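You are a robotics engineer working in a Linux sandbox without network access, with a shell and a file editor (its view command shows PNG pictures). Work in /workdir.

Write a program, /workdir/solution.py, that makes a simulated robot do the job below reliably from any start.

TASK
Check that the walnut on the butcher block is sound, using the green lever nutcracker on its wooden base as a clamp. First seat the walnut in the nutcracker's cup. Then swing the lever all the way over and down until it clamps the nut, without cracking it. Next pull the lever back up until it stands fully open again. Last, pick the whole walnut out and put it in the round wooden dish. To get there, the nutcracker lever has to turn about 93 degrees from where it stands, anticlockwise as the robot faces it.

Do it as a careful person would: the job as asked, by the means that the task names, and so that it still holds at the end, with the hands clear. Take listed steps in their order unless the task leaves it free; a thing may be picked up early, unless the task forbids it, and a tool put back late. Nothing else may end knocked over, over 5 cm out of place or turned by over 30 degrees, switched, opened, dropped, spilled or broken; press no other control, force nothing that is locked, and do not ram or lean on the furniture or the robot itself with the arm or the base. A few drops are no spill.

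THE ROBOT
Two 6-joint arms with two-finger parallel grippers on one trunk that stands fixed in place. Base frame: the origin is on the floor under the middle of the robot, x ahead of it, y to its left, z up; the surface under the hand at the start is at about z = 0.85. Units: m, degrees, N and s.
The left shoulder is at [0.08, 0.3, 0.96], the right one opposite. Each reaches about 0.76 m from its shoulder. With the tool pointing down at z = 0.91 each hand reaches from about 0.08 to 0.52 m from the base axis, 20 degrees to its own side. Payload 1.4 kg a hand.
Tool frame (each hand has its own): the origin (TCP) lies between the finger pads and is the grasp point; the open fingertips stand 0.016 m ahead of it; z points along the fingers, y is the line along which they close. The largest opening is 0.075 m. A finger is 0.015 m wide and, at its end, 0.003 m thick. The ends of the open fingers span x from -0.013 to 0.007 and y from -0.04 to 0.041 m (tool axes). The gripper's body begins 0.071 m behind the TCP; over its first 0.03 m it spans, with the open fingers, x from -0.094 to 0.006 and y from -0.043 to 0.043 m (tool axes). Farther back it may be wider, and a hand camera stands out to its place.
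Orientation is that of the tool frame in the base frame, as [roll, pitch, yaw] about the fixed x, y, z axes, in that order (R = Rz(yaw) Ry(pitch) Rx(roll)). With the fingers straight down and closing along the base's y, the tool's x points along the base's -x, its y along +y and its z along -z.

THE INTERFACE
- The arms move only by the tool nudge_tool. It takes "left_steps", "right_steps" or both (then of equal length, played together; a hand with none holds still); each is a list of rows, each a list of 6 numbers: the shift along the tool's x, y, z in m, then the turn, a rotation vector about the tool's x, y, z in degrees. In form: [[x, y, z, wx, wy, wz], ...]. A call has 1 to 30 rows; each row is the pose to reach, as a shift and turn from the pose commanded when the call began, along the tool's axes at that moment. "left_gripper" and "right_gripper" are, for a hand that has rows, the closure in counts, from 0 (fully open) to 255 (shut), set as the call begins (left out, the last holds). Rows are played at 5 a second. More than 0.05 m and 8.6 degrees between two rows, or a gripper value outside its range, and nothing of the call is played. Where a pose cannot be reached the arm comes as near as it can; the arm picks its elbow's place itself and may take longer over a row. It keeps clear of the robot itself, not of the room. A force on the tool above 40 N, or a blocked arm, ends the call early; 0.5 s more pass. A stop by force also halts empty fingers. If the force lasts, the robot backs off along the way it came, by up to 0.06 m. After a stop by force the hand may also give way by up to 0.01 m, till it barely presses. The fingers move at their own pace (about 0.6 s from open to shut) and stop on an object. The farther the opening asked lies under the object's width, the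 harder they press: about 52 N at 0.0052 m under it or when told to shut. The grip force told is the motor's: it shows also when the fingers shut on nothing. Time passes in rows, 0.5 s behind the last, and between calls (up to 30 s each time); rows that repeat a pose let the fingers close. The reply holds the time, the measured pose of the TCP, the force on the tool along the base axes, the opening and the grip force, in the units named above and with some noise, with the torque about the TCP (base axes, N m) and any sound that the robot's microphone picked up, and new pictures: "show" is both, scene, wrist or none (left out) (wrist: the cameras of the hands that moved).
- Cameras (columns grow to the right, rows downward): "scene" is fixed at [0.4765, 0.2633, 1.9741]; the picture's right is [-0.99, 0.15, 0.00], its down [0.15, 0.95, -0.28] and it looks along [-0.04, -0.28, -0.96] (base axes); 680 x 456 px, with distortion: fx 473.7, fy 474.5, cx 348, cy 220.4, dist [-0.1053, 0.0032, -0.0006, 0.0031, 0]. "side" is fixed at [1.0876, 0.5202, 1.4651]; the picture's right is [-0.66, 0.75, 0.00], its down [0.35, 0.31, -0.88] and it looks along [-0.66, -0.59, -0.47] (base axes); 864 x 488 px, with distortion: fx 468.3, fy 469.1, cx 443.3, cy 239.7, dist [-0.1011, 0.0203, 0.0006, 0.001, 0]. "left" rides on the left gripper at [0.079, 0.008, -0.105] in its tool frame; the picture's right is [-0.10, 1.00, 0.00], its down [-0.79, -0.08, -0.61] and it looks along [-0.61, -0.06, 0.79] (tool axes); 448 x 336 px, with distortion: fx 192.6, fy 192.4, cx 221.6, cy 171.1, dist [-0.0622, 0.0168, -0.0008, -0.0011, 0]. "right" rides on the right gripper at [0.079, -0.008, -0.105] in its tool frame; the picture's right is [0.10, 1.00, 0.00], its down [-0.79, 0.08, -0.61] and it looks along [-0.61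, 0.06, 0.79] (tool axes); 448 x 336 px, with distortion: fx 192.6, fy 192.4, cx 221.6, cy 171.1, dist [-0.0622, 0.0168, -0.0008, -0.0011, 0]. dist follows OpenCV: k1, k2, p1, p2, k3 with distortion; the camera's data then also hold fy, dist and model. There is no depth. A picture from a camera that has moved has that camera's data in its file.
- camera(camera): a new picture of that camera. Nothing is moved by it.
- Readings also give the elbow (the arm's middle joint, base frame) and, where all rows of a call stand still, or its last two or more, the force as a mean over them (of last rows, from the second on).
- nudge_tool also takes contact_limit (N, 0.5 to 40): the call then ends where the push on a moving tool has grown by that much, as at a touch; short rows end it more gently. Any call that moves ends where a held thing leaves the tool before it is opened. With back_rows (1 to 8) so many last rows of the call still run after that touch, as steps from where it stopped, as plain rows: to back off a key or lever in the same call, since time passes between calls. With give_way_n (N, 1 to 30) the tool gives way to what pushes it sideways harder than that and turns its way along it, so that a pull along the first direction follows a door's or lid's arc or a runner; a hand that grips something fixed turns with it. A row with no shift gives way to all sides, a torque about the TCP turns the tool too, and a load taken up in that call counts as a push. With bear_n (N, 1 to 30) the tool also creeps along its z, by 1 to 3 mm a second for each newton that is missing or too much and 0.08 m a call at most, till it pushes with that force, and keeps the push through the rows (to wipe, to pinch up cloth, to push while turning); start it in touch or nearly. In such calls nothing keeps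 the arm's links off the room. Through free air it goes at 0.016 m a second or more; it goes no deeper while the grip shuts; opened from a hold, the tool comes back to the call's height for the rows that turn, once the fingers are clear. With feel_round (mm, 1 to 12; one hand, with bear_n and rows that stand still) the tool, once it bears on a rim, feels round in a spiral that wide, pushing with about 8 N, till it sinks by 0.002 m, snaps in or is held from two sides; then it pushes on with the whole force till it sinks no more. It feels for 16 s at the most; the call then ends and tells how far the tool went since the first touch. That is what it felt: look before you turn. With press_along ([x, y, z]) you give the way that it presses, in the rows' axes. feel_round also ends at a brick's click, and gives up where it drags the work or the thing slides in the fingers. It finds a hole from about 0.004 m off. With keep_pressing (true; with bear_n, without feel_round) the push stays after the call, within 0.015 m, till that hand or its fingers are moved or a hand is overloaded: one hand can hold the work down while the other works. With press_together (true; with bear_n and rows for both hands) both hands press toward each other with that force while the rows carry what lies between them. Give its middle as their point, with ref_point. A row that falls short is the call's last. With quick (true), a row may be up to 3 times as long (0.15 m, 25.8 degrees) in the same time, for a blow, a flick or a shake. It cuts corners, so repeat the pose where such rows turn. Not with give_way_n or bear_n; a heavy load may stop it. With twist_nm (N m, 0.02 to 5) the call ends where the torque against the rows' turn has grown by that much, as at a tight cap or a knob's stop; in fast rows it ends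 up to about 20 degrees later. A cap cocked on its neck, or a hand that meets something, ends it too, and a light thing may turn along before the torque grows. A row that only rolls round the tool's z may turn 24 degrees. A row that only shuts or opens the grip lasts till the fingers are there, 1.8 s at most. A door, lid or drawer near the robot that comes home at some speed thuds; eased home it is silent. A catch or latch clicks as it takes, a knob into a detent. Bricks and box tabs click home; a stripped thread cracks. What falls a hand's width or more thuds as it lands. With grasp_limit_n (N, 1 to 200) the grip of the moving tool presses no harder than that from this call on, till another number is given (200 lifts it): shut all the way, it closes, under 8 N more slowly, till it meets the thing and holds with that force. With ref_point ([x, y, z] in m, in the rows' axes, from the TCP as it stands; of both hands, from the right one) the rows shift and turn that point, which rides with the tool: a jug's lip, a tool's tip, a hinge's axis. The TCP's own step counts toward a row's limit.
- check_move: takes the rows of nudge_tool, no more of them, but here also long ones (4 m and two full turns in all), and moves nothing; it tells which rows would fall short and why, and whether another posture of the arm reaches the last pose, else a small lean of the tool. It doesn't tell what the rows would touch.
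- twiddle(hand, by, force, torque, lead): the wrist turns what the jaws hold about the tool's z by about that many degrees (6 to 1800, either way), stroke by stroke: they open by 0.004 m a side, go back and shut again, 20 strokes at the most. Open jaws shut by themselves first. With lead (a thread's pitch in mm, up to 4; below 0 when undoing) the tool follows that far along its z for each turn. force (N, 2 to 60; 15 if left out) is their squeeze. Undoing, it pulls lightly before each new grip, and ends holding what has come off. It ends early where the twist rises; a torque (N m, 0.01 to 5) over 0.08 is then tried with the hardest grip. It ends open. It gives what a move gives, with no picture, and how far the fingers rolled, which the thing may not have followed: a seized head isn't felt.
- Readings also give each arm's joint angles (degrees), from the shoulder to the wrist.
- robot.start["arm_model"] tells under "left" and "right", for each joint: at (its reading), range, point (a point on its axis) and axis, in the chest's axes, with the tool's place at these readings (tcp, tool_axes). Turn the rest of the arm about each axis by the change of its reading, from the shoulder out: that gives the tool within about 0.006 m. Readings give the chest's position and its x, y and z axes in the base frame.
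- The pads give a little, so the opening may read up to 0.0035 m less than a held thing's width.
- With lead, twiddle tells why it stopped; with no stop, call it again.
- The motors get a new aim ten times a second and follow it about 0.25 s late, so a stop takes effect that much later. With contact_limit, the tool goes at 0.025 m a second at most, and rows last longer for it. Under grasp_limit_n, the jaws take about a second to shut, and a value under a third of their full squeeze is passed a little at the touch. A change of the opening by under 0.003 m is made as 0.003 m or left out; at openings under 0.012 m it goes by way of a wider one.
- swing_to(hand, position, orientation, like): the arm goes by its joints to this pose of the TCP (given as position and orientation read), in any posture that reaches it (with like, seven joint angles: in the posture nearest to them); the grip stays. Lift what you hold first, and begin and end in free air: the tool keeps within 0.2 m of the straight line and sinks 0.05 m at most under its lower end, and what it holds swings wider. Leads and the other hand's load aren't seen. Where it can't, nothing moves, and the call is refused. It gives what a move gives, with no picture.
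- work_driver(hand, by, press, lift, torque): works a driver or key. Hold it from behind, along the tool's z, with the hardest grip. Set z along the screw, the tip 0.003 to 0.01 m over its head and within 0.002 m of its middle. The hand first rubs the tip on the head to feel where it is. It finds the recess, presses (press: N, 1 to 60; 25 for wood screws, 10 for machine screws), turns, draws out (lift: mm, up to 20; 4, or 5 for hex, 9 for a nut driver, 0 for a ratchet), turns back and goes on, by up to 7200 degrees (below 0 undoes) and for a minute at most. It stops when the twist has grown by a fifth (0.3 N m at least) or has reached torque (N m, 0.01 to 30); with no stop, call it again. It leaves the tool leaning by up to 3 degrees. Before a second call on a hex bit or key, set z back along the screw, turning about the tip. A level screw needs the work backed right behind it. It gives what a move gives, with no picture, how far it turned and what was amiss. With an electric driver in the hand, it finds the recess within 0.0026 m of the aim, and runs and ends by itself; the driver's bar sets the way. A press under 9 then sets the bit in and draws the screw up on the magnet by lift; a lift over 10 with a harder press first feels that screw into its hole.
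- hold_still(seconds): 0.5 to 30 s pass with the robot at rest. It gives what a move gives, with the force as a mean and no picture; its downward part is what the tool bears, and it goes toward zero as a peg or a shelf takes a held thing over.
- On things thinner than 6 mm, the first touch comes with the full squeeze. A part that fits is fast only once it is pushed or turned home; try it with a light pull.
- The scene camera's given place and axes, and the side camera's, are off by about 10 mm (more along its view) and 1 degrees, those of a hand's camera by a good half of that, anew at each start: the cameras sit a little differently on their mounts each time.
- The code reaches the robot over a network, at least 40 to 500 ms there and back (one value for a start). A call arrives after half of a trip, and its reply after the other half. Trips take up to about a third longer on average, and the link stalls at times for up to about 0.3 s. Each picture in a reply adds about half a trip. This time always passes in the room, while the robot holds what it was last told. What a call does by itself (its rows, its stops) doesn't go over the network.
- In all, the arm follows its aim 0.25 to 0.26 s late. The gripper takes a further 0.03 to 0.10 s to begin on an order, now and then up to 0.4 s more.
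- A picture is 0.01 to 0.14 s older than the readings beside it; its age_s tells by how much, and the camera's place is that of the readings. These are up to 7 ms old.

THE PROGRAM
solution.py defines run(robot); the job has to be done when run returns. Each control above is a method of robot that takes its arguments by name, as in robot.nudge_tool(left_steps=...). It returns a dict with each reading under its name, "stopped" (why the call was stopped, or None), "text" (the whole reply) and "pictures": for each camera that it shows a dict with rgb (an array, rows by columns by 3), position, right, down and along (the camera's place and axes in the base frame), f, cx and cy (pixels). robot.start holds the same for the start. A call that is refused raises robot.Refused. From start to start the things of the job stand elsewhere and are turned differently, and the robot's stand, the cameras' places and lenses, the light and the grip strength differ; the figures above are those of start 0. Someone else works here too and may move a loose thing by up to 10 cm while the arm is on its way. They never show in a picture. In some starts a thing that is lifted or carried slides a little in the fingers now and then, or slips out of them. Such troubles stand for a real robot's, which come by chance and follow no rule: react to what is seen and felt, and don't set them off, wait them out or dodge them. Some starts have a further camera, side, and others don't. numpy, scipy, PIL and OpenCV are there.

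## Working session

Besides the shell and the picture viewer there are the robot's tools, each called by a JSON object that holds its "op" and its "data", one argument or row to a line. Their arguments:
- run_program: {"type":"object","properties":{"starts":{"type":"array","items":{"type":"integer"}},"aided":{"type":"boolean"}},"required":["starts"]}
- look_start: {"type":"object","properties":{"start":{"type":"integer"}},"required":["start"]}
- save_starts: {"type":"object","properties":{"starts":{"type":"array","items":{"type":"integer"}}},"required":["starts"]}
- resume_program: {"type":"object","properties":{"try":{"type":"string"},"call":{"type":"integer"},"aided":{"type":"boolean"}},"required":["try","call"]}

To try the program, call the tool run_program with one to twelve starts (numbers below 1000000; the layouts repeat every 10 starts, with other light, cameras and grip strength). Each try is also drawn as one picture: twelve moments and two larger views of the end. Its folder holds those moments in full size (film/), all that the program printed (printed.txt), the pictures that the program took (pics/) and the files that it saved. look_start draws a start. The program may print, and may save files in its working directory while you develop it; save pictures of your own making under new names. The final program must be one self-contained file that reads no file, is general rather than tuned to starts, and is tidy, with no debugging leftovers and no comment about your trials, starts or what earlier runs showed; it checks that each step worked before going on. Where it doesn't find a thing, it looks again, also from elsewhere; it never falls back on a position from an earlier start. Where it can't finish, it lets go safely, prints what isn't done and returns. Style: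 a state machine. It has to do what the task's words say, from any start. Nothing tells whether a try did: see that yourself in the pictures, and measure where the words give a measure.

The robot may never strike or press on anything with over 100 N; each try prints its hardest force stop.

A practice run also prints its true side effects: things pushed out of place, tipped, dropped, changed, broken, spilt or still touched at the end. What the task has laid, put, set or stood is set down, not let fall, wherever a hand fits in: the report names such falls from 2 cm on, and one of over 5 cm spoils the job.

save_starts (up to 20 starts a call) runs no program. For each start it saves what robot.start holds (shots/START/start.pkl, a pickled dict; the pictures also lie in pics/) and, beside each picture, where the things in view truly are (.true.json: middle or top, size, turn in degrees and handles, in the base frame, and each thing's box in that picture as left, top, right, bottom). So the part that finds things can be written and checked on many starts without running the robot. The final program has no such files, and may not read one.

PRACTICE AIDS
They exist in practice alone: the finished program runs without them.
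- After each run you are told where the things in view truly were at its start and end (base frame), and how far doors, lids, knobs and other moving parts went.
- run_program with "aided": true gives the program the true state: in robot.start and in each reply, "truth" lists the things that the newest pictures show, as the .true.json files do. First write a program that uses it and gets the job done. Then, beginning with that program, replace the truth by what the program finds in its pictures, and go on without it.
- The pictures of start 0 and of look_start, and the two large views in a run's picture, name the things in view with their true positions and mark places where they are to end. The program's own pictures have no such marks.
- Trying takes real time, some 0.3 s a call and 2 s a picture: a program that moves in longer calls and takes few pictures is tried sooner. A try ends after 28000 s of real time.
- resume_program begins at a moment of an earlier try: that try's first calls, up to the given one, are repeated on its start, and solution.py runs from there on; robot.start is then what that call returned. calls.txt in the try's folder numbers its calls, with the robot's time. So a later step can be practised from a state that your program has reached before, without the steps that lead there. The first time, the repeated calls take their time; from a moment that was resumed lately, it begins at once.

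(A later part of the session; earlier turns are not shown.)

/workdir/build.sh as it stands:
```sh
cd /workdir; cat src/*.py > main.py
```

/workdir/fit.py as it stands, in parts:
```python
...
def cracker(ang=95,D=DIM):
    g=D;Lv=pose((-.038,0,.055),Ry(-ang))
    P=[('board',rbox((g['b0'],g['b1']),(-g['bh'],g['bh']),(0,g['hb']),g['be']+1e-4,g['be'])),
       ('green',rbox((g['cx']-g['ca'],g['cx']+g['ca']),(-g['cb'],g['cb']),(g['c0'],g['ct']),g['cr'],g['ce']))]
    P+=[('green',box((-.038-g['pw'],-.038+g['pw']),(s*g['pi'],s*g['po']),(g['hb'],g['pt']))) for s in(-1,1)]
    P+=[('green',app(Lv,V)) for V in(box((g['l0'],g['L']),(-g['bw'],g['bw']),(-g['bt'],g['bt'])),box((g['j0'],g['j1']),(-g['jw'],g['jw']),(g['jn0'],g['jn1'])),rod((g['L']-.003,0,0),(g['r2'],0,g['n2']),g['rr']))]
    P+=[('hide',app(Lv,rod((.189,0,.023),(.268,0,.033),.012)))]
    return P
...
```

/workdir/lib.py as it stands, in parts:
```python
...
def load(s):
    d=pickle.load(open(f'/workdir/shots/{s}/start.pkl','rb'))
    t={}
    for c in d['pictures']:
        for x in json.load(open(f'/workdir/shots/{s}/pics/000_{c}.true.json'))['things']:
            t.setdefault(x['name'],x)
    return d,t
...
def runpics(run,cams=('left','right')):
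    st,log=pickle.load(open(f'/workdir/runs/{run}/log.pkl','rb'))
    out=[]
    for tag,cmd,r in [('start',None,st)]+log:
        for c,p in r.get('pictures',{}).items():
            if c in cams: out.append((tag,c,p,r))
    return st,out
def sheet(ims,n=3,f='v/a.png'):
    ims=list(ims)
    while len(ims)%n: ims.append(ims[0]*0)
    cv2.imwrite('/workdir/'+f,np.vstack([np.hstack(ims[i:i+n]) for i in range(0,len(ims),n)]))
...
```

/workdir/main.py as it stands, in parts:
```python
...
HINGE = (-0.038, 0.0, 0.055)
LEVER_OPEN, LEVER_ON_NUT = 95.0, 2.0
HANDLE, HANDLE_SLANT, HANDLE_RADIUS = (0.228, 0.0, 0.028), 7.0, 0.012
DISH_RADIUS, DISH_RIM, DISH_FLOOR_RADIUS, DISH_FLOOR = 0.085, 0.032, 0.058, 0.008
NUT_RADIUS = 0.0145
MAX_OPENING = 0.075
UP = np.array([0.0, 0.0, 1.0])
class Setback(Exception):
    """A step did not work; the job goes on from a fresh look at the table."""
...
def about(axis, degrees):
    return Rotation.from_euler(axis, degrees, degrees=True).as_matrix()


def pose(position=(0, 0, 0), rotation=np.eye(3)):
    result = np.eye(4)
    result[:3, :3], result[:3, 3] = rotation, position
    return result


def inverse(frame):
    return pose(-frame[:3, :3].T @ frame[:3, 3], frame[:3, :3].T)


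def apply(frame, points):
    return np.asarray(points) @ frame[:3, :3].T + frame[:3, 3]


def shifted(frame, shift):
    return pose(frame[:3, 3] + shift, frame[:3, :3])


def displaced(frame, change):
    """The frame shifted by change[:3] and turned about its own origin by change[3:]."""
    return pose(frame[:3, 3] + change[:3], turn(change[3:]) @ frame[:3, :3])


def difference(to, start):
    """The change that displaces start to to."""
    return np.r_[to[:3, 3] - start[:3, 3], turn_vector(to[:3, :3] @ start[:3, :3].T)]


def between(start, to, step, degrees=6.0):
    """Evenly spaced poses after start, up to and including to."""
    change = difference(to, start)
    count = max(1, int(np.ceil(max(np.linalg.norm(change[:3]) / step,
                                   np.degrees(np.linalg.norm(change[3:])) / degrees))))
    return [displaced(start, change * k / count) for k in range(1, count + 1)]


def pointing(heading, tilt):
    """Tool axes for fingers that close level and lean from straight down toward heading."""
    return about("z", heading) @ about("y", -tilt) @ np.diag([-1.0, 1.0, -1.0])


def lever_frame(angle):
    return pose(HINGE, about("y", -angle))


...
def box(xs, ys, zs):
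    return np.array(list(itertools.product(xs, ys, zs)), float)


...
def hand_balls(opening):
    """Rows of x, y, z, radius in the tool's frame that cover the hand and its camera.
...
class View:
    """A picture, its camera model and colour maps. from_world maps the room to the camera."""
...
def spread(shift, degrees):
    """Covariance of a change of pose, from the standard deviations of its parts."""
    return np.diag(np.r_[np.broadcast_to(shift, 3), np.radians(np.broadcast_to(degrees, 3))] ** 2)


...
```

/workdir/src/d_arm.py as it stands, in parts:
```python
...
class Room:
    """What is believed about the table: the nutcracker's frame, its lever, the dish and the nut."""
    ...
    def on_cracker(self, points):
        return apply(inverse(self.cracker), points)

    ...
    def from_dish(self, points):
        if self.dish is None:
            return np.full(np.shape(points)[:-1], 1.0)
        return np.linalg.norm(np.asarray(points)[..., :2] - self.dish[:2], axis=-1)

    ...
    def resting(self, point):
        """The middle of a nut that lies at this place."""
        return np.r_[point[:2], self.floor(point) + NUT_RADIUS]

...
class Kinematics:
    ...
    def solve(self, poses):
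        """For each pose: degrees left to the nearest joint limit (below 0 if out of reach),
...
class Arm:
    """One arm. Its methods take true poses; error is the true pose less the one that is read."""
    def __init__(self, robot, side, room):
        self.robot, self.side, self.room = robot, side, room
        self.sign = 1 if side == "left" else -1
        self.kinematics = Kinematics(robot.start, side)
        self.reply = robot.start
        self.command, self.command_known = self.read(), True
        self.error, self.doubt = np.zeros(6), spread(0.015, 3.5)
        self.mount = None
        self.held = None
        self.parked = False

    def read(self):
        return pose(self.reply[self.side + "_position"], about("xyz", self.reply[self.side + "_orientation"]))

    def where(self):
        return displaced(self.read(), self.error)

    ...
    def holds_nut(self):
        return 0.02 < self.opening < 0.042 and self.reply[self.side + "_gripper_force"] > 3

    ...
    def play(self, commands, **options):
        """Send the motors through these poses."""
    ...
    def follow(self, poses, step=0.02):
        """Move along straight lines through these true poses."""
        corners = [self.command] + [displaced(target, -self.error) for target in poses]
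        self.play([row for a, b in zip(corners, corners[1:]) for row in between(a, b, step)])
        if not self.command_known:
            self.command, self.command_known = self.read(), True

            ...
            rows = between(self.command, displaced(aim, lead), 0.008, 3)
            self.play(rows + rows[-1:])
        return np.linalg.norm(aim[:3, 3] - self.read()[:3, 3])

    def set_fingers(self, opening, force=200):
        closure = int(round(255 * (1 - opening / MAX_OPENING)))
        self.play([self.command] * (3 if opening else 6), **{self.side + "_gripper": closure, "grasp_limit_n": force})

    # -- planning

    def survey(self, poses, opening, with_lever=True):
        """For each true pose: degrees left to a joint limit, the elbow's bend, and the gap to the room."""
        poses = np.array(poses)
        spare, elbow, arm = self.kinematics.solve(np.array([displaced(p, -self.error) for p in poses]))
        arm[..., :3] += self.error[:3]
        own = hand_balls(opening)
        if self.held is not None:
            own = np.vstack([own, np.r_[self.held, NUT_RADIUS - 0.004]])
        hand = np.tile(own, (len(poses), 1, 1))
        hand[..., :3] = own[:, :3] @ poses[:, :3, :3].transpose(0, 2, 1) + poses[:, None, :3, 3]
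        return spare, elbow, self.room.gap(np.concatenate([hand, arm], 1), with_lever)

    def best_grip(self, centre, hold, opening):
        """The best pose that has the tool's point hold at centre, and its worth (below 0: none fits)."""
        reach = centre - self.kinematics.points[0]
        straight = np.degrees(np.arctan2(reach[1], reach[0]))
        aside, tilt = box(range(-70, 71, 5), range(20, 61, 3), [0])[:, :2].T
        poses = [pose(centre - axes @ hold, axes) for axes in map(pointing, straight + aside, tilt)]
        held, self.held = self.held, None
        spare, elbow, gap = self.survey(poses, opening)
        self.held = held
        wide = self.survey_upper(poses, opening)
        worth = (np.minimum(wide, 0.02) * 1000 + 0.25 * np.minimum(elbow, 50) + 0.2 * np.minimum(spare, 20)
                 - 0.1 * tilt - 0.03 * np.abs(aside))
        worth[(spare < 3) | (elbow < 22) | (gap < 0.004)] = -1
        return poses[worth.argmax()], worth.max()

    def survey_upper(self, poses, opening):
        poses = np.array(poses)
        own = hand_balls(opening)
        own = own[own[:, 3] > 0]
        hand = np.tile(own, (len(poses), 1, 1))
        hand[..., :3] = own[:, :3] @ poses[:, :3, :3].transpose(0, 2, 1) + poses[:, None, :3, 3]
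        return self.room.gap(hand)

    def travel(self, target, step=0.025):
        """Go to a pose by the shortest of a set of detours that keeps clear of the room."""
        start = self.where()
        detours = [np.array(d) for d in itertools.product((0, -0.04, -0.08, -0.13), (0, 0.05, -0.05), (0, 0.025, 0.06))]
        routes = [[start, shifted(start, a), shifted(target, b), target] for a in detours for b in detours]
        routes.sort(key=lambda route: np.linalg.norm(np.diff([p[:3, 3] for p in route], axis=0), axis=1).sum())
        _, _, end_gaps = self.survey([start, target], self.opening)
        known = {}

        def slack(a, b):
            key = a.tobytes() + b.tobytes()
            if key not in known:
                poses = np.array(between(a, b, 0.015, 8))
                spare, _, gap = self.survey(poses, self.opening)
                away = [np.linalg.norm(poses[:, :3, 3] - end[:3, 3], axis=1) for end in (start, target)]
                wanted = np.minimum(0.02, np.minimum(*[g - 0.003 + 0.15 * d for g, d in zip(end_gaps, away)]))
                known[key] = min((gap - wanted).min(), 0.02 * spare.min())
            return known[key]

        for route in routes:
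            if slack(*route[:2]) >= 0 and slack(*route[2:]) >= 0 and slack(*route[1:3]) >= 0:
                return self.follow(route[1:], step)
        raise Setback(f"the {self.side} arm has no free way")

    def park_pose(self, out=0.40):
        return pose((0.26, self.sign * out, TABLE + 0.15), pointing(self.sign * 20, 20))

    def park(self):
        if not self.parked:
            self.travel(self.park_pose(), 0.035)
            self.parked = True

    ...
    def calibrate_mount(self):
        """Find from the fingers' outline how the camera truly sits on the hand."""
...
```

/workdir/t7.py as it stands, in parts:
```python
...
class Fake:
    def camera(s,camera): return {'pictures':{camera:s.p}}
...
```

```bash
cd /workdir && cat > t8.py <<'E'
from lib import *
import main as m
ims=[]
for run in('003_start4','003_start11','003_start5'):
    st,P=runpics(run,('left',))
    nut=[x for x in st['truth'] if x['name']=='walnut'][0];print(run,nut)
    for tag,c,p,r in P:
        if tag.startswith('nut0'):
            ims.append(p['rgb'][...,::-1])
sheet(ims,3)
E
python3 t8.py
```

```text
003_start4 {'name': 'walnut', 'centre': [0.403, 0.234, 0.865], 'size': [0.037, 0.029, 0.029], 'yaw': 33.0, 'tilt': 0, 'foot_top_z': [0.85, 0.879]}
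003_start11 {'name': 'walnut', 'centre': [0.526, 0.168, 0.865], 'size': [0.037, 0.029, 0.029], 'yaw': -16.0, 'tilt': 0, 'foot_top_z': [0.85, 0.879]}
003_start5 {'name': 'walnut', 'centre': [0.394, 0.204, 0.865], 'size': [0.037, 0.029, 0.029], 'yaw': -13.0, 'tilt': 0, 'foot_top_z': [0.85, 0.879]}
```

View /workdir/v/a.png

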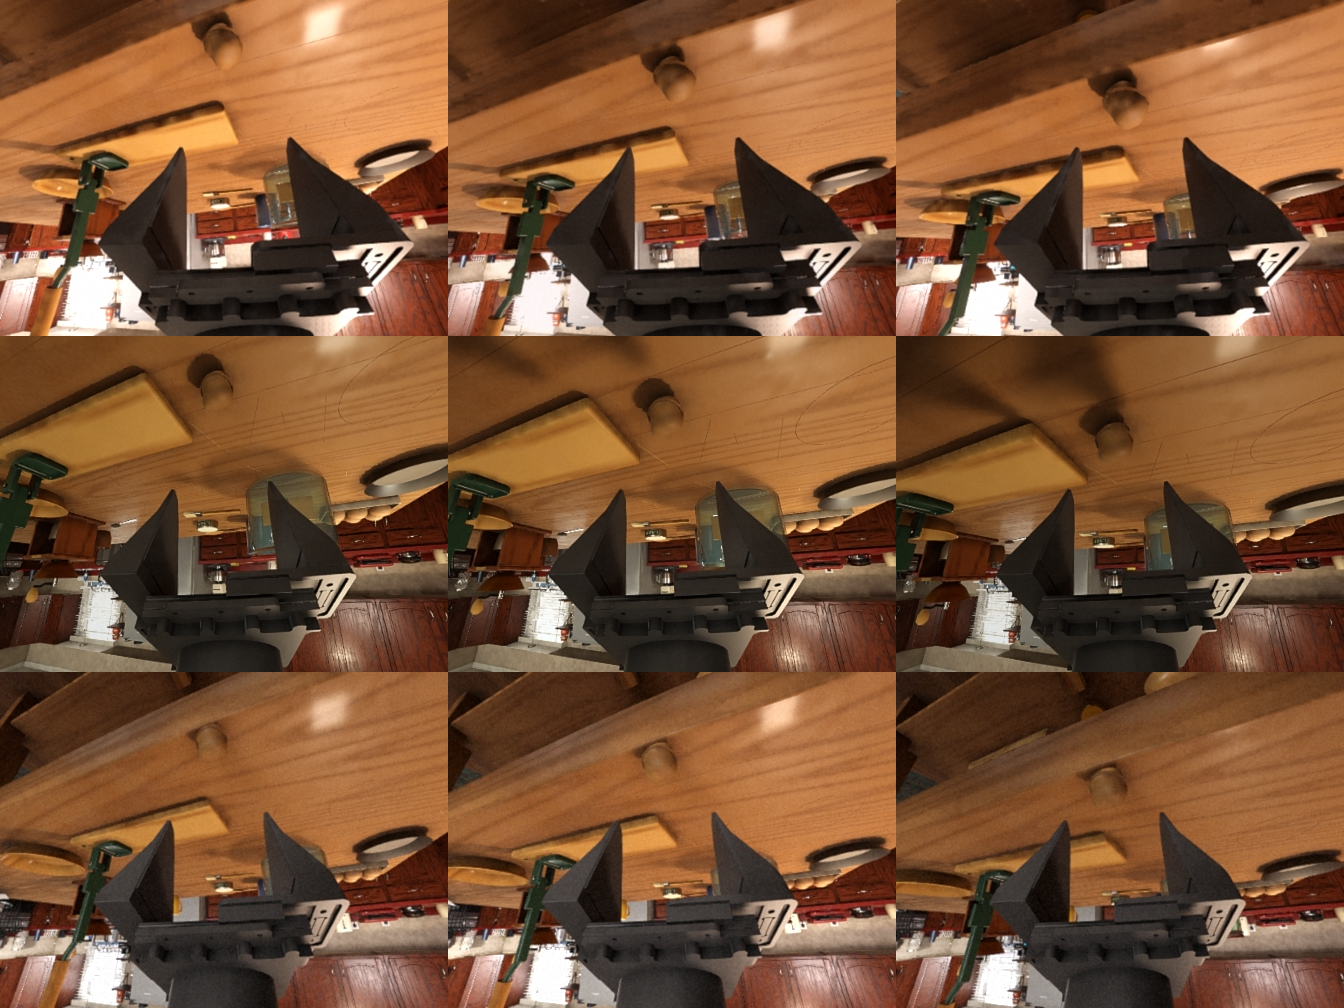

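```bash
cd /workdir && cat > t8.py <<'E'
from lib import *
import main as m
ims=[]
cs=iter([(222,46),(226,79),(228,105),(216,52),(216,80),(217,105),(210,68),(211,90),(212,113)])
for run in('003_start4','003_start11','003_start5'):
    st,P=runpics(run,('left',))
    for tag,c,p,r in P:
        if tag.startswith('nut0'):
            u,v=next(cs)
            if tag=='nut0.11': continue
            vw=m.View(p)
            cr=lambda a:cv2.resize(a[v-40:v+40,u-40:u+40],None,fx=4,fy=4,interpolation=cv2.INTER_CUBIC)
            ims.append(cr(p['rgb'][...,::-1]))
            h=cr(vw.hue);ims.append(cv2.cvtColor(np.clip((h-np.median(h))*25+128,0,255).astype(np.uint8),cv2.COLOR_GRAY2BGR))
sheet(ims,4)
E
python3 t8.py
```

```text
(no output)
```

View /workdir/v/a.png

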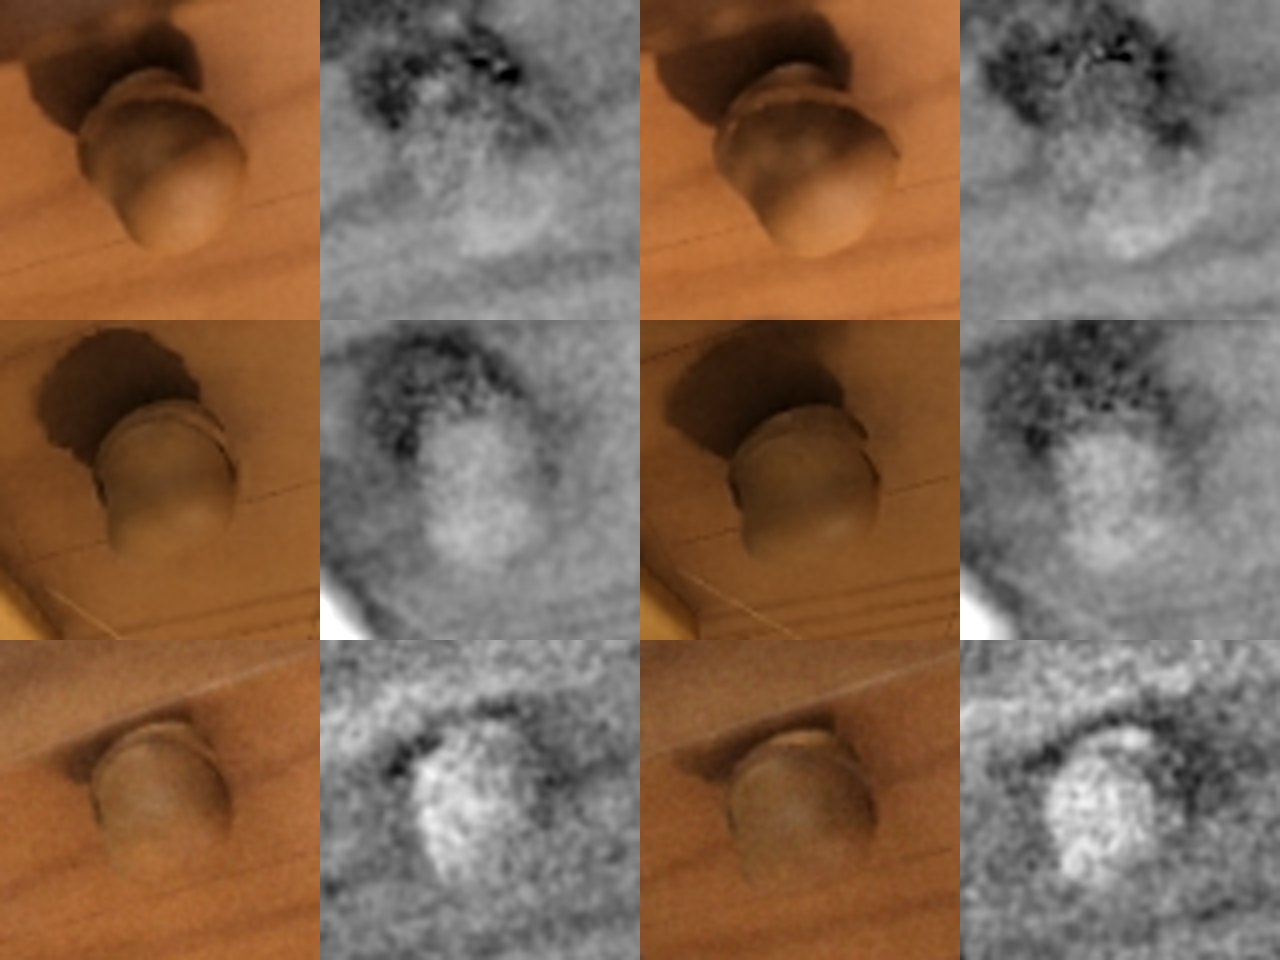

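```bash
cd /workdir && python3 - <<'E'
import re
s=open('src/d_arm.py').read()
a=s.index("    # -- planning");b=s.index("    def park_pose")
s=s[:a]+'''    # -- planning

    def hand_gap(self, poses, balls, with_lever=True):
        """For each true pose, the gap between the room and these balls that ride with the tool."""
        placed = np.tile(balls, (len(poses), 1, 1))
        placed[..., :3] = balls[:, :3] @ poses[:, :3, :3].transpose(0, 2, 1) + poses[:, None, :3, 3]
        return self.room.gap(placed, with_lever)

    def assess(self, poses, balls, with_lever=True):
        """For each true pose: degrees left to a joint limit, the elbow's bend, and the gap to the room."""
        spare, elbow, arm = self.kinematics.solve(np.array([displaced(p, -self.error) for p in poses]))
        arm[..., :3] += self.error[:3]
        return spare, elbow, np.minimum(self.room.gap(arm, with_lever), self.hand_gap(poses, balls, with_lever))

    def best_grip(self, centre, hold, opening):
        """The best pose that has the tool's point hold at centre, and its worth (below 0: none fits)."""
        reach = centre - self.kinematics.points[0]
        straight = np.degrees(np.arctan2(reach[1], reach[0]))
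        aside, tilt = box(range(-70, 71, 5), range(20, 61, 3), [0])[:, :2].T
        poses = np.array([pose(centre - axes @ hold, axes) for axes in map(pointing, straight + aside, tilt)])
        balls = hand_balls(opening)
        spare, elbow, gap = self.assess(poses, balls)
        clear = self.hand_gap(poses, balls[balls[:, 3] > 0])
        worth = (1000 * np.minimum(clear, 0.02) + 0.25 * np.minimum(elbow, 50) + 0.2 * np.minimum(spare, 20)
                 - 0.1 * tilt - 0.03 * np.abs(aside))
        worth[(spare < 3) | (elbow < 22) | (gap < 0.004)] = -1
        return poses[worth.argmax()], worth.max()

    def travel(self, target, step=0.025):
        """Go to a pose by the shortest of a set of detours that keeps clear of the room."""
        start, balls = self.where(), hand_balls(self.opening)
        if self.held is not None:
            balls = np.vstack([balls, np.r_[self.held, NUT_RADIUS - 0.004]])
        detours = box((0, -0.04, -0.08, -0.13), (0, 0.05, -0.05), (0, 0.025, 0.06))
        routes = [[start, shifted(start, a), shifted(target, b), target] for a in detours for b in detours]
        routes.sort(key=lambda route: np.linalg.norm(np.diff([p[:3, 3] for p in route], axis=0), axis=1).sum())
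        _, _, end_gaps = self.assess(np.array([start, target]), balls)
        known = {}

        def free(a, b):
            key = a.tobytes() + b.tobytes()
            if key not in known:
                poses = np.array(between(a, b, 0.015, 8))
                spare, _, gap = self.assess(poses, balls)
                away = [np.linalg.norm(poses[:, :3, 3] - end[:3, 3], axis=1) for end in (start, target)]
                wanted = np.minimum(0.02, np.minimum(*[g - 0.003 + 0.15 * d for g, d in zip(end_gaps, away)]))
                known[key] = (gap >= wanted).all() and (spare >= 0).all()
            return known[key]

        for route in routes:
            if free(*route[:2]) and free(*route[2:]) and free(*route[1:3]):
                return self.follow(route[1:], step)
        raise Setback(f"the {self.side} arm has no free way")

'''+s[b:]
s=s.replace('''        self.play([row for a, b in zip(corners, corners[1:]) for row in between(a, b, step)])
''','''        self.play([row for a, b in zip(corners, corners[1:]) if not np.allclose(a, b)
                   for row in between(a, b, step)])
''')
s=s.replace("spread(0.015, 3.5)","spread((0.025, 0.025, 0.012), 3.5)")
open('src/d_arm.py','w').write(s)
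E
cat > src/c_find.py <<'E'
E
cat > src/e_job.py <<'E'


# ---------------------------------------------------------------- the job

FLAT_HOLD, CUP_HOLD = np.array([-0.002, 0, 0.007]), np.array([0.002, 0, 0.0125])
FLAT_OPENING, CUP_OPENING = 0.06, 0.05
NUT_GRIP, HANDLE_GRIP = 25, 8
MAX_SETBACKS = 10


class Job:
    """The state machine: each state is a method that returns the next one, or None at the end."""

    def __init__(self, robot):
        self.robot, self.room = robot, Room()
        self.arms = [Arm(robot, side, self.room) for side in ("left", "right")]
        self.arm = self.target = self.handle_grip = None
        self.clamped = False

    def run(self):
        state, setbacks = self.prepare, 0
        while state is not None:
            try:
                state = state()
            except (Setback, self.robot.Refused) as trouble:
                print(f"{state.__name__}: {trouble}")
                setbacks += 1
                state = self.recover if setbacks <= MAX_SETBACKS else self.give_up

    # -- looking round and deciding

    def prepare(self):
        """Lift the hands off the table and learn how their cameras sit."""
        for arm in self.arms:
            calibrated = arm.calibrate_mount()
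            arm.follow([shifted(arm.where(), 0.09 * UP)])
            if not calibrated:
                arm.calibrate_mount()
            arm.follow([arm.park_pose()], 0.035)
            arm.parked = True
        return self.survey

    def survey(self):
        for arm in self.arms:
            arm.park()
        view = View(self.robot.camera(camera="scene")["pictures"]["scene"])
        survey_table(view, self.room)
        return self.decide

    def goal(self):
        if self.clamped:
            return self.room.resting(self.room.dish)
        return self.room.resting(self.room.cracker[:3, 3])

    def decide(self):
        room = self.room
        if room.in_cup(room.nut) and not self.clamped or room.lever < LEVER_OPEN - 4:
            return self.take_handle
        if self.clamped and room.from_dish(room.nut) < DISH_FLOOR_RADIUS:
            return self.finish
        return self.pick

    def finish(self):
        for arm in self.arms:
            arm.park()
        print("Done: the walnut was clamped, the lever stands open and the walnut lies in the dish.")

    # -- moving the walnut

    def grip_at(self, arm, centre, hold=None):
        in_cup = self.room.in_cup(centre)
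        if hold is None:
            hold = CUP_HOLD if in_cup else FLAT_HOLD
        return arm.best_grip(centre, hold, CUP_OPENING if in_cup else FLAT_OPENING)

    def choose_carrier(self):
        """The arm that takes the walnut and where to: its goal, or the board for the other arm."""
        relay = self.room.resting(apply(self.room.cracker, (0.11, 0, 0)))
        places = (self.room.nut, self.goal(), relay)
        left, right = ([self.grip_at(arm, place)[1] for place in places] for arm in self.arms)
        plans = []
        for arm, own, other in zip(self.arms, (left, right), (right, left)):
            plans.append((min(own[0], own[1]), arm, places[1]))
            if np.linalg.norm(relay - self.room.nut) > 0.04:
                plans.append((0.6 * min(own[0], own[2], other[2], other[1]), arm, relay))
        worth, arm, target = max(plans, key=lambda plan: plan[0])
        if worth < 0:
            raise Setback("the walnut or its goal is out of reach")
        return arm, target

    def use(self, arm):
        for other in self.arms:
            if other is not arm:
                other.park()
        self.arm = arm
        return arm

    def approach(self, arm, grip):
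        """Come near a grip by way of a look from well clear of everything."""
        if np.linalg.norm(difference(grip, arm.where())[:3]) > 0.13:
            back = grip[:3, 2] * (1, 1, 0)
            arm.travel(shifted(grip, 0.065 * UP - 0.08 * back))
            arm.look()

    def pick(self):
        room = self.room
        arm, self.target = self.choose_carrier()
        self.use(arm)
        in_cup = room.in_cup(room.nut)
        grip, _ = self.grip_at(arm, room.nut)
        self.approach(arm, grip)
        arm.set_fingers(CUP_OPENING if in_cup else FLAT_OPENING)
        for height in (0.06, 0.025):
            arm.travel(shifted(grip, height * UP))
            before = room.nut
            room.nut = locate_nut(arm, arm.look(), before)
            if room.nut is None:
                raise Setback("the walnut is not where it was")
            if np.linalg.norm(room.nut - before) > 0.03:
                return self.decide
            grip = shifted(grip, room.nut - before)
        arm.settle(shifted(grip, 0.018 * UP))
        arm.follow([grip], 0.006)
        arm.settle(grip, 0.002, 3)
        arm.set_fingers(0, NUT_GRIP)
        if not arm.holds_nut():
            raise Setback("the fingers missed the walnut")
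        arm.held = apply(inverse(arm.where()), room.nut) * (1, 0, 1)
        room.nut = None
        arm.follow([shifted(arm.where(), 0.035 * UP)], 0.01)
        return self.place

    def place(self):
        room, arm = self.room, self.arm
        grip, worth = self.grip_at(arm, self.target, arm.held)
        if room.in_cup(self.target):
            grip, worth = self.grip_at(arm, self.target)
            grip = shifted(grip, (self.target - apply(grip, arm.held)) * (1, 1, 0) + 0.001 * UP)
        for height in (0.035, 0.02):
            arm.travel(shifted(grip, height * UP), 0.015)
            arm.look()
        arm.settle(shifted(grip, 0.015 * UP))
        arm.follow([grip], 0.005)
        arm.settle(grip, 0.0015, 4)
        arm.held = None
        arm.set_fingers(arm.opening + 0.014)
        arm.follow([shifted(arm.where(), 0.045 * UP)], 0.01)
        room.nut = self.target
        room.nut = locate_nut(arm, arm.look(), self.target)
        if room.nut is None:
            raise Setback("the walnut did not stay where it was set down")
        return self.decide

    # -- working the lever

    def handle_pose(self, angle, grip):
        return self.room.cracker @ lever_frame(angle) @ grip

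    def lever_angle(self):
        """The lever's angle as told by the hand that holds it."""
        point = apply(self.arm.where() @ inverse(self.handle_grip), HANDLE)
        x, _, z = self.room.on_cracker(point) - HINGE
        return np.degrees(np.arctan2(z, x) - np.arctan2(HANDLE[2], HANDLE[0]))

    def choose_handle_grip(self):
        """The arm, and its pose in the lever's frame, that can best follow the whole swing."""
        plans = []
        for arm, side, slant in itertools.product(self.arms, (-1, 1), (0, 10, 20, 30)):
            axes = about("y", -HANDLE_SLANT) @ np.array([(-1, 0, 0), (0, 0, side), (0, side, 0)]).T @ about("y", -slant)
            grip = pose(HANDLE + 0.004 * axes[:, 2], axes)
            poses = np.array([self.handle_pose(angle, grip) for angle in np.linspace(LEVER_OPEN + 3, -5, 12)])
            spare, elbow, gap = arm.assess(poses, hand_balls(0.03), with_lever=False)
            worth = min(spare.min(), elbow.min() - 15, 1000 * gap.min(), 25) - 0.1 * slant
            plans.append((worth, arm, grip))
        worth, arm, grip = max(plans, key=lambda plan: plan[0])
        if worth < 0:
            raise Setback("no arm can follow the lever")
        return arm, grip

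    def swing(self, to, step=3.0):
        count = int(np.ceil(abs(to - self.room.lever) / step))
        angles = np.linspace(self.room.lever, to, count + 1)[1:]
        self.arm.follow([self.handle_pose(angle, self.handle_grip) for angle in angles])
        self.room.lever = to
        if not 0.015 < self.arm.opening < 0.035:
            raise Setback("the handle slipped out of the fingers")

    def take_handle(self):
        room = self.room
        arm, grip = self.choose_handle_grip()
        self.use(arm)
        arm.set_fingers(MAX_OPENING)
        at = self.handle_pose(room.lever, grip)
        ahead = at[:3, 2] * (1, 1, 0) / np.linalg.norm(at[:2, 2])
        heading = np.degrees(np.arctan2(ahead[1], ahead[0]))
        arm.travel(pose(apply(room.cracker, (-0.04, 0, 0.17)) - 0.12 * ahead, pointing(heading, 55)))
        if not arm.look().located:
            raise Setback("the nutcracker does not show in the hand's camera")
        before = shifted(at, -0.06 * at[:3, 2])
        arm.travel(before)
        arm.settle(before, 0.003, 2)
        arm.follow([at], 0.012)
        arm.settle(at, 0.003, 2)
        self.handle_grip = grip
        arm.set_fingers(0, HANDLE_GRIP)
        if not 0.015 < arm.opening < 0.035:
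            raise Setback("the fingers missed the handle")
        return self.clamp if room.in_cup(room.nut) and not self.clamped else self.reopen

    def clamp(self):
        self.swing(LEVER_ON_NUT + 9)
        for _ in range(16):
            self.swing(self.room.lever - 1)
            print("cmd %.1f is %.2f" % (self.room.lever, self.lever_angle()), self.arm.reply[self.arm.side + "_force"], self.arm.opening)
        self.clamped = True
        return self.reopen

    def reopen(self):
        self.swing(LEVER_OPEN - 5)
        for _ in range(5):
            self.swing(self.room.lever + 2)
            print("cmd %.1f is %.2f" % (self.room.lever, self.lever_angle()), self.arm.reply[self.arm.side + "_force"], self.arm.opening)
        self.swing(LEVER_OPEN)
        self.let_go_of_handle()
        return self.survey

    def let_go_of_handle(self):
        arm, self.handle_grip = self.arm, None
        arm.set_fingers(MAX_OPENING)
        here = arm.where()
        arm.follow([shifted(here, -0.06 * here[:3, 2])], 0.015)

    # -- setbacks

    def recover(self):
        arm = self.arm
        if self.handle_grip is not None:
            self.room.lever = self.lever_angle()
            self.let_go_of_handle()
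        elif arm is not None and arm.held is not None and arm.holds_nut():
            arm.follow([shifted(arm.where(), 0.02 * UP)], 0.01)
            return self.place
        elif arm is not None and not arm.parked:
            arm.held = None
            arm.follow([shifted(arm.where(), 0.04 * UP)], 0.01)
        return self.survey

    def give_up(self):
        print("Not done.")


def run(robot):
    Job(robot).run()
E
cat > wrap.py <<'E'
# development wrapper: records what the program sees, optionally stubs finders with the truth
import sys, pickle, time, numpy as np
sys.path.insert(0,'/workdir')
import main as m
np.set_printoptions(precision=4,suppress=True,linewidth=170)
U=np.r_[[1000]*3,[57.3]*3]
def say(*a):
    with open('trace.txt','a') as f: print(*a,file=f)
class Rec:
    def __init__(s,robot):
        s._r=robot;s.start=robot.start;s.Refused=robot.Refused;s.truth={};s.note(robot.start);s.n=0;s.clock=0;s.state='';s.views=[];s.pic=None;s.calls=[]
    def note(s,r):
        for x in r.get('truth') or []: s.truth[x['name']]=x
    def __getattr__(s,name):
        f=getattr(s._r,name)
        def g(**k):
            r=f(**k);s.n+=1;s.note(r);s.clock=r.get('clock',s.clock)
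            if name=='camera': s.pic=r['pictures'][k['camera']];s.cam=k['camera']
            s.calls.append((s.n,s.state,name,k,{a:b for a,b in r.items() if a!='pictures'}))
            if r.get('stopped') : say('   STOPPED',r['stopped'])
            if 'ound' in r.get('text','') and name!='camera': say('   text',s.n,[l for l in r['text'].split('\n') if 'ound' in l])
            return r
        return g
def run(robot,stubs=(),patch=None):
    rb=Rec(robot)
    def keep(kind,view,**k):
        rb.views.append(dict(kind=kind,state=rb.state,n=rb.n,cam=rb.cam,pic=rb.pic,from_world=view.from_world.copy(),covers=view.covers,truth=dict(rb.truth),**k))
    look=m.Arm.look
    def look2(a,*x,**k):
        e0,d0=a.error.copy(),a.doubt.copy();nut=None if a.room.nut is None else a.room.nut.copy()
        v=look(a,*x,**k)
        say('   look',rb.n,a.side,'fit',v.fit[0],'%.2f'%v.fit[1],'err',(a.error*U).round(1),'sd',(np.sqrt(np.diag(a.doubt))*U).round(1))
        keep('look',v,located=v.located,read=a.read(),error0=e0,doubt0=d0,error=a.error.copy(),doubt=a.doubt.copy(),mount=a.mount,opening=a.opening,held=a.held,nut=nut,cracker=a.room.cracker,lever=a.room.lever,dish=a.room.dish)
        return v
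    m.Arm.look=look2
    settle=m.Arm.settle
    def settle2(a,t,*x,**k):
        n=rb.n;r=settle(a,t,*x,**k)
        say('   settle',rb.n,'calls',rb.n-n,'miss',(m.difference(t,a.where())*U).round(1),'lead',(m.difference(a.command,a.read())*U).round(1)[:3],'F',a.reply[a.side+'_force'],'op',a.opening,'nut',rb.truth.get('walnut',{}).get('centre'))
        return r
    m.Arm.settle=settle2
    if 'scene' in stubs:
        def survey_table(view,room):
            keep('scene',view)
            T=rb.truth;c=T['nutcracker cup']
            room.cracker=m.pose(c['top'][:2]+[m.TABLE],m.about('z',c['yaw']))
            room.lever=T['nutcracker lever']['now'];room.dish=np.array(T['nut dish']['centre']);room.nut=room.resting(np.array(T['walnut']['centre']))
        m.survey_table=survey_table
    if 'nut' in stubs:
        m.locate_nut=lambda arm,view,near: arm.room.resting(np.array(rb.truth['walnut']['centre']))
    for name in [n for n in('prepare','survey','search','decide','pick','place','take_handle','clamp','reopen','recover','finish','give_up') if hasattr(m.Job,n)]:
        def mk(f,name):
            def g(self):
                rb.state=name;say('%s call %d t=%.1f'%(name,rb.n,rb.clock),'nut',self.room.nut,'true',rb.truth.get('walnut',{}).get('centre'),'lever',rb.truth.get('nutcracker lever',{}).get('now'))
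                try: return f(self)
                except m.Setback as e: say('   SETBACK',e);raise
            g.__name__=name;return g
        setattr(m.Job,name,mk(getattr(m.Job,name),name))
    if patch: patch(m,rb)
    try: m.run(rb)
    finally:
        pickle.dump(dict(start=robot.start,views=rb.views,calls=rb.calls),open('log.pkl','wb'))
E
cat > solution.py <<'E'
import sys; sys.path.insert(0,'/workdir')
import wrap
def run(robot): wrap.run(robot,('scene','nut'))
E
sh build.sh && cat > t9.py <<'E'
from lib import *
import main as m,time
class F: pass
for s in (0,1,3,5):
    st,T=load(s);rb=F();rb.start=st;j=m.Job(rb);room=j.room;c=T['nutcracker cup']
    room.cracker=m.pose(c['top'][:2]+[m.TABLE],m.about('z',c['yaw']));room.dish=np.array(T['nut dish']['centre']);room.nut=room.resting(np.array(T['walnut']['centre']))
    t=time.time();a,g=j.choose_handle_grip();print(a.side,j.handle_pose(95,g).round(2)[:3].tolist(),time.time()-t)
    t=time.time();a,tg=j.choose_carrier();print(a.side,tg,time.time()-t)
    j.clamped=True;room.nut=tg;a,tg=j.choose_carrier();print(a.side,tg)
    room.nut=tg;a,tg=j.choose_carrier();print(a.side,tg)
E
python3 t9.py
```

```text
right [[0.0, 0.0, 1.0, 0.54], [0.21, 0.98, -0.0, -0.12], [-0.98, 0.21, 0.0, 1.13]] 0.1668837070465088
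left [ 0.54   -0.03    0.8855] 1.4765653610229492
left [0.54   0.08   0.8812]
right [ 0.55   -0.328   0.8725]
right [[0.0, 0.0, 1.0, 0.54], [0.21, 0.98, -0.0, -0.22], [-0.98, 0.21, 0.0, 1.13]] 0.2013082504272461
left [ 0.54   -0.13    0.8855] 1.3202142715454102
right [ 0.622  -0.347   0.8725]
right [ 0.622  -0.347   0.8725]
right [[0.0, 0.0, 1.0, 0.54], [0.21, 0.98, -0.0, -0.17], [-0.98, 0.21, 0.0, 1.13]] 0.17420363426208496
left [ 0.54   -0.08    0.8855] 1.3447067737579346
right [ 0.585  -0.313   0.8725]
right [ 0.585  -0.313   0.8725]
right [[0.0, 0.0, 1.0, 0.54], [0.21, 0.98, -0.0, -0.17], [-0.98, 0.21, 0.0, 1.13]] 0.176649808883667
left [ 0.54   -0.08    0.8855] 1.565805196762085
right [ 0.533  -0.305   0.8725]
right [ 0.533  -0.305   0.8725]
```

{"op": "run_program", "data": {
  "starts": [20],
  "aided": true
}}

```text
start 20: the program ran to its end; ended at 354 s after 239 calls; force stops 0; side effects: nutcracker was pushed out of place; picture: runs/004_start20/film.png
truly, at the start (base frame, m): walnut middle [0.589, 0.304, 0.865], turned 76.0 degrees; nutcracker cup top [0.54, -0.03, 0.871], turned 90.0 degrees; nutcracker lever middle [0.54, -0.093, 1.043], turned to 95.0 degrees (shut -9.0, open 95.0); nut dish middle [0.55, -0.328, 0.866], turned 160.0 degrees; lever nutcracker middle [0.54, 0.05, 0.883], turned 90.0 degrees; flour crock middle [0.49, -0.697, 0.995], turned 180.0 degrees; butter churn middle [0.82, 0.32, 0.938], turned -90.0 degrees; churn crank middle [0.82, 0.297, 0.971], turned to -0.0 degrees (shut 0.0, open 360.0)
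truly, at the end (base frame, m): walnut middle [0.576, -0.161, 0.886], turned -161.0 degrees; nutcracker cup top [0.573, -0.155, 0.871], turned 94.0 degrees; nutcracker lever middle [0.578, -0.218, 1.043], turned to 95.0 degrees (shut -9.0, open 95.0); nut dish middle [0.55, -0.328, 0.866], turned 160.0 degrees; flour crock middle [0.49, -0.697, 0.995], turned 180.0 degrees; crock lid middle [0.49, -0.697, 1.174], turned 180.0 degrees
truly, parts that move: nutcracker lever turns from -9 (shut) to 95 (open) degrees: 95 at the start, 1.4 to 95 on the way, 95 at the end; churn crank turns from 0 (shut) to 360 (open) degrees: -0 at the start, -0 to -0 on the way, -0 at the end; coffee mill crank turns from 0 (shut) to 360 (open) degrees: 0 at the start, 0 to 0 on the way, 0 at the end
pick: the left arm has no free way
pick: the fingers missed the walnut
cmd 92.0 is 90.93 [-1.0, 2.0, -0.4] 0.0207
cmd 94.0 is 93.18 [1.4, -0.2, -0.2] 0.0207
cmd 96.0 is 94.35 [6.3, 4.7, 1.2] 0.0207
cmd 98.0 is 94.50 [5.2, 5.4, 2.7] 0.0211
cmd 100.0 is 95.40 [5.6, 7.1, 2.7] 0.0223
pick: the left arm has no free way
pick: the fingers missed the walnut
pick: the fingers missed the walnut
cmd 10.0 is 9.75 [-4.2, -2.9, 1.9] 0.0214
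cmd 9.0 is 8.61 [-5.0, -4.1, 1.6] 0.0214
cmd 8.0 is 7.49 [-5.4, -4.3, 2.1] 0.0214
cmd 7.0 is 6.44 [-6.5, -4.6, 1.6] 0.0214
cmd 6.0 is 5.34 [-5.9, -3.9, 1.6] 0.0214
cmd 5.0 is 4.49 [-5.4, -4.5, 2.1] 0.0214
cmd 4.0 is 3.64 [-3.8, -3.8, 2.5] 0.0214
cmd 3.0 is 3.07 [-5.7, -4.8, 2.5] 0.0214
cmd 2.0 is 2.91 [-5.7, -5.2, 2.6] 0.0214
cmd 1.0 is 2.84 [-3.5, -0.8, 1.2] 0.0214
cmd 0.0 is 2.52 [-4.9, -4.5, 3.0] 0.0214
cmd -1.0 is 2.38 [-5.1, -4.1, 3.5] 0.0214
cmd -2.0 is 2.27 [-5.5, -4.4, 4.3] 0.0214
cmd -3.0 is 2.01 [-6.6, -7.1, 3.9] 0.0214
cmd -4.0 is 1.86 [-5.5, -4.7, 5.5] 0.0216
cmd -5.0 is 1.86 [-3.1, 1.4, 2.2] 0.0218
cmd 92.0 is 91.43 [-0.8, 1.1, 0.1] 0.0212
cmd 94.0 is 93.50 [4.8, 1.6, 2.7] 0.0212
cmd 96.0 is 94.70 [4.1, 2.8, 1.8] 0.0214
cmd 98.0 is 94.93 [4.3, 4.4, 2.7] 0.022
cmd 100.0 is 94.98 [3.2, 4.5, 1.2] 0.0227
pick: the right arm has no free way
pick: the right arm has no free way
pick: the right arm has no free way
pick: the right arm has no free way
pick: the right arm has no free way
pick: the right arm has no free way
Not done.
```

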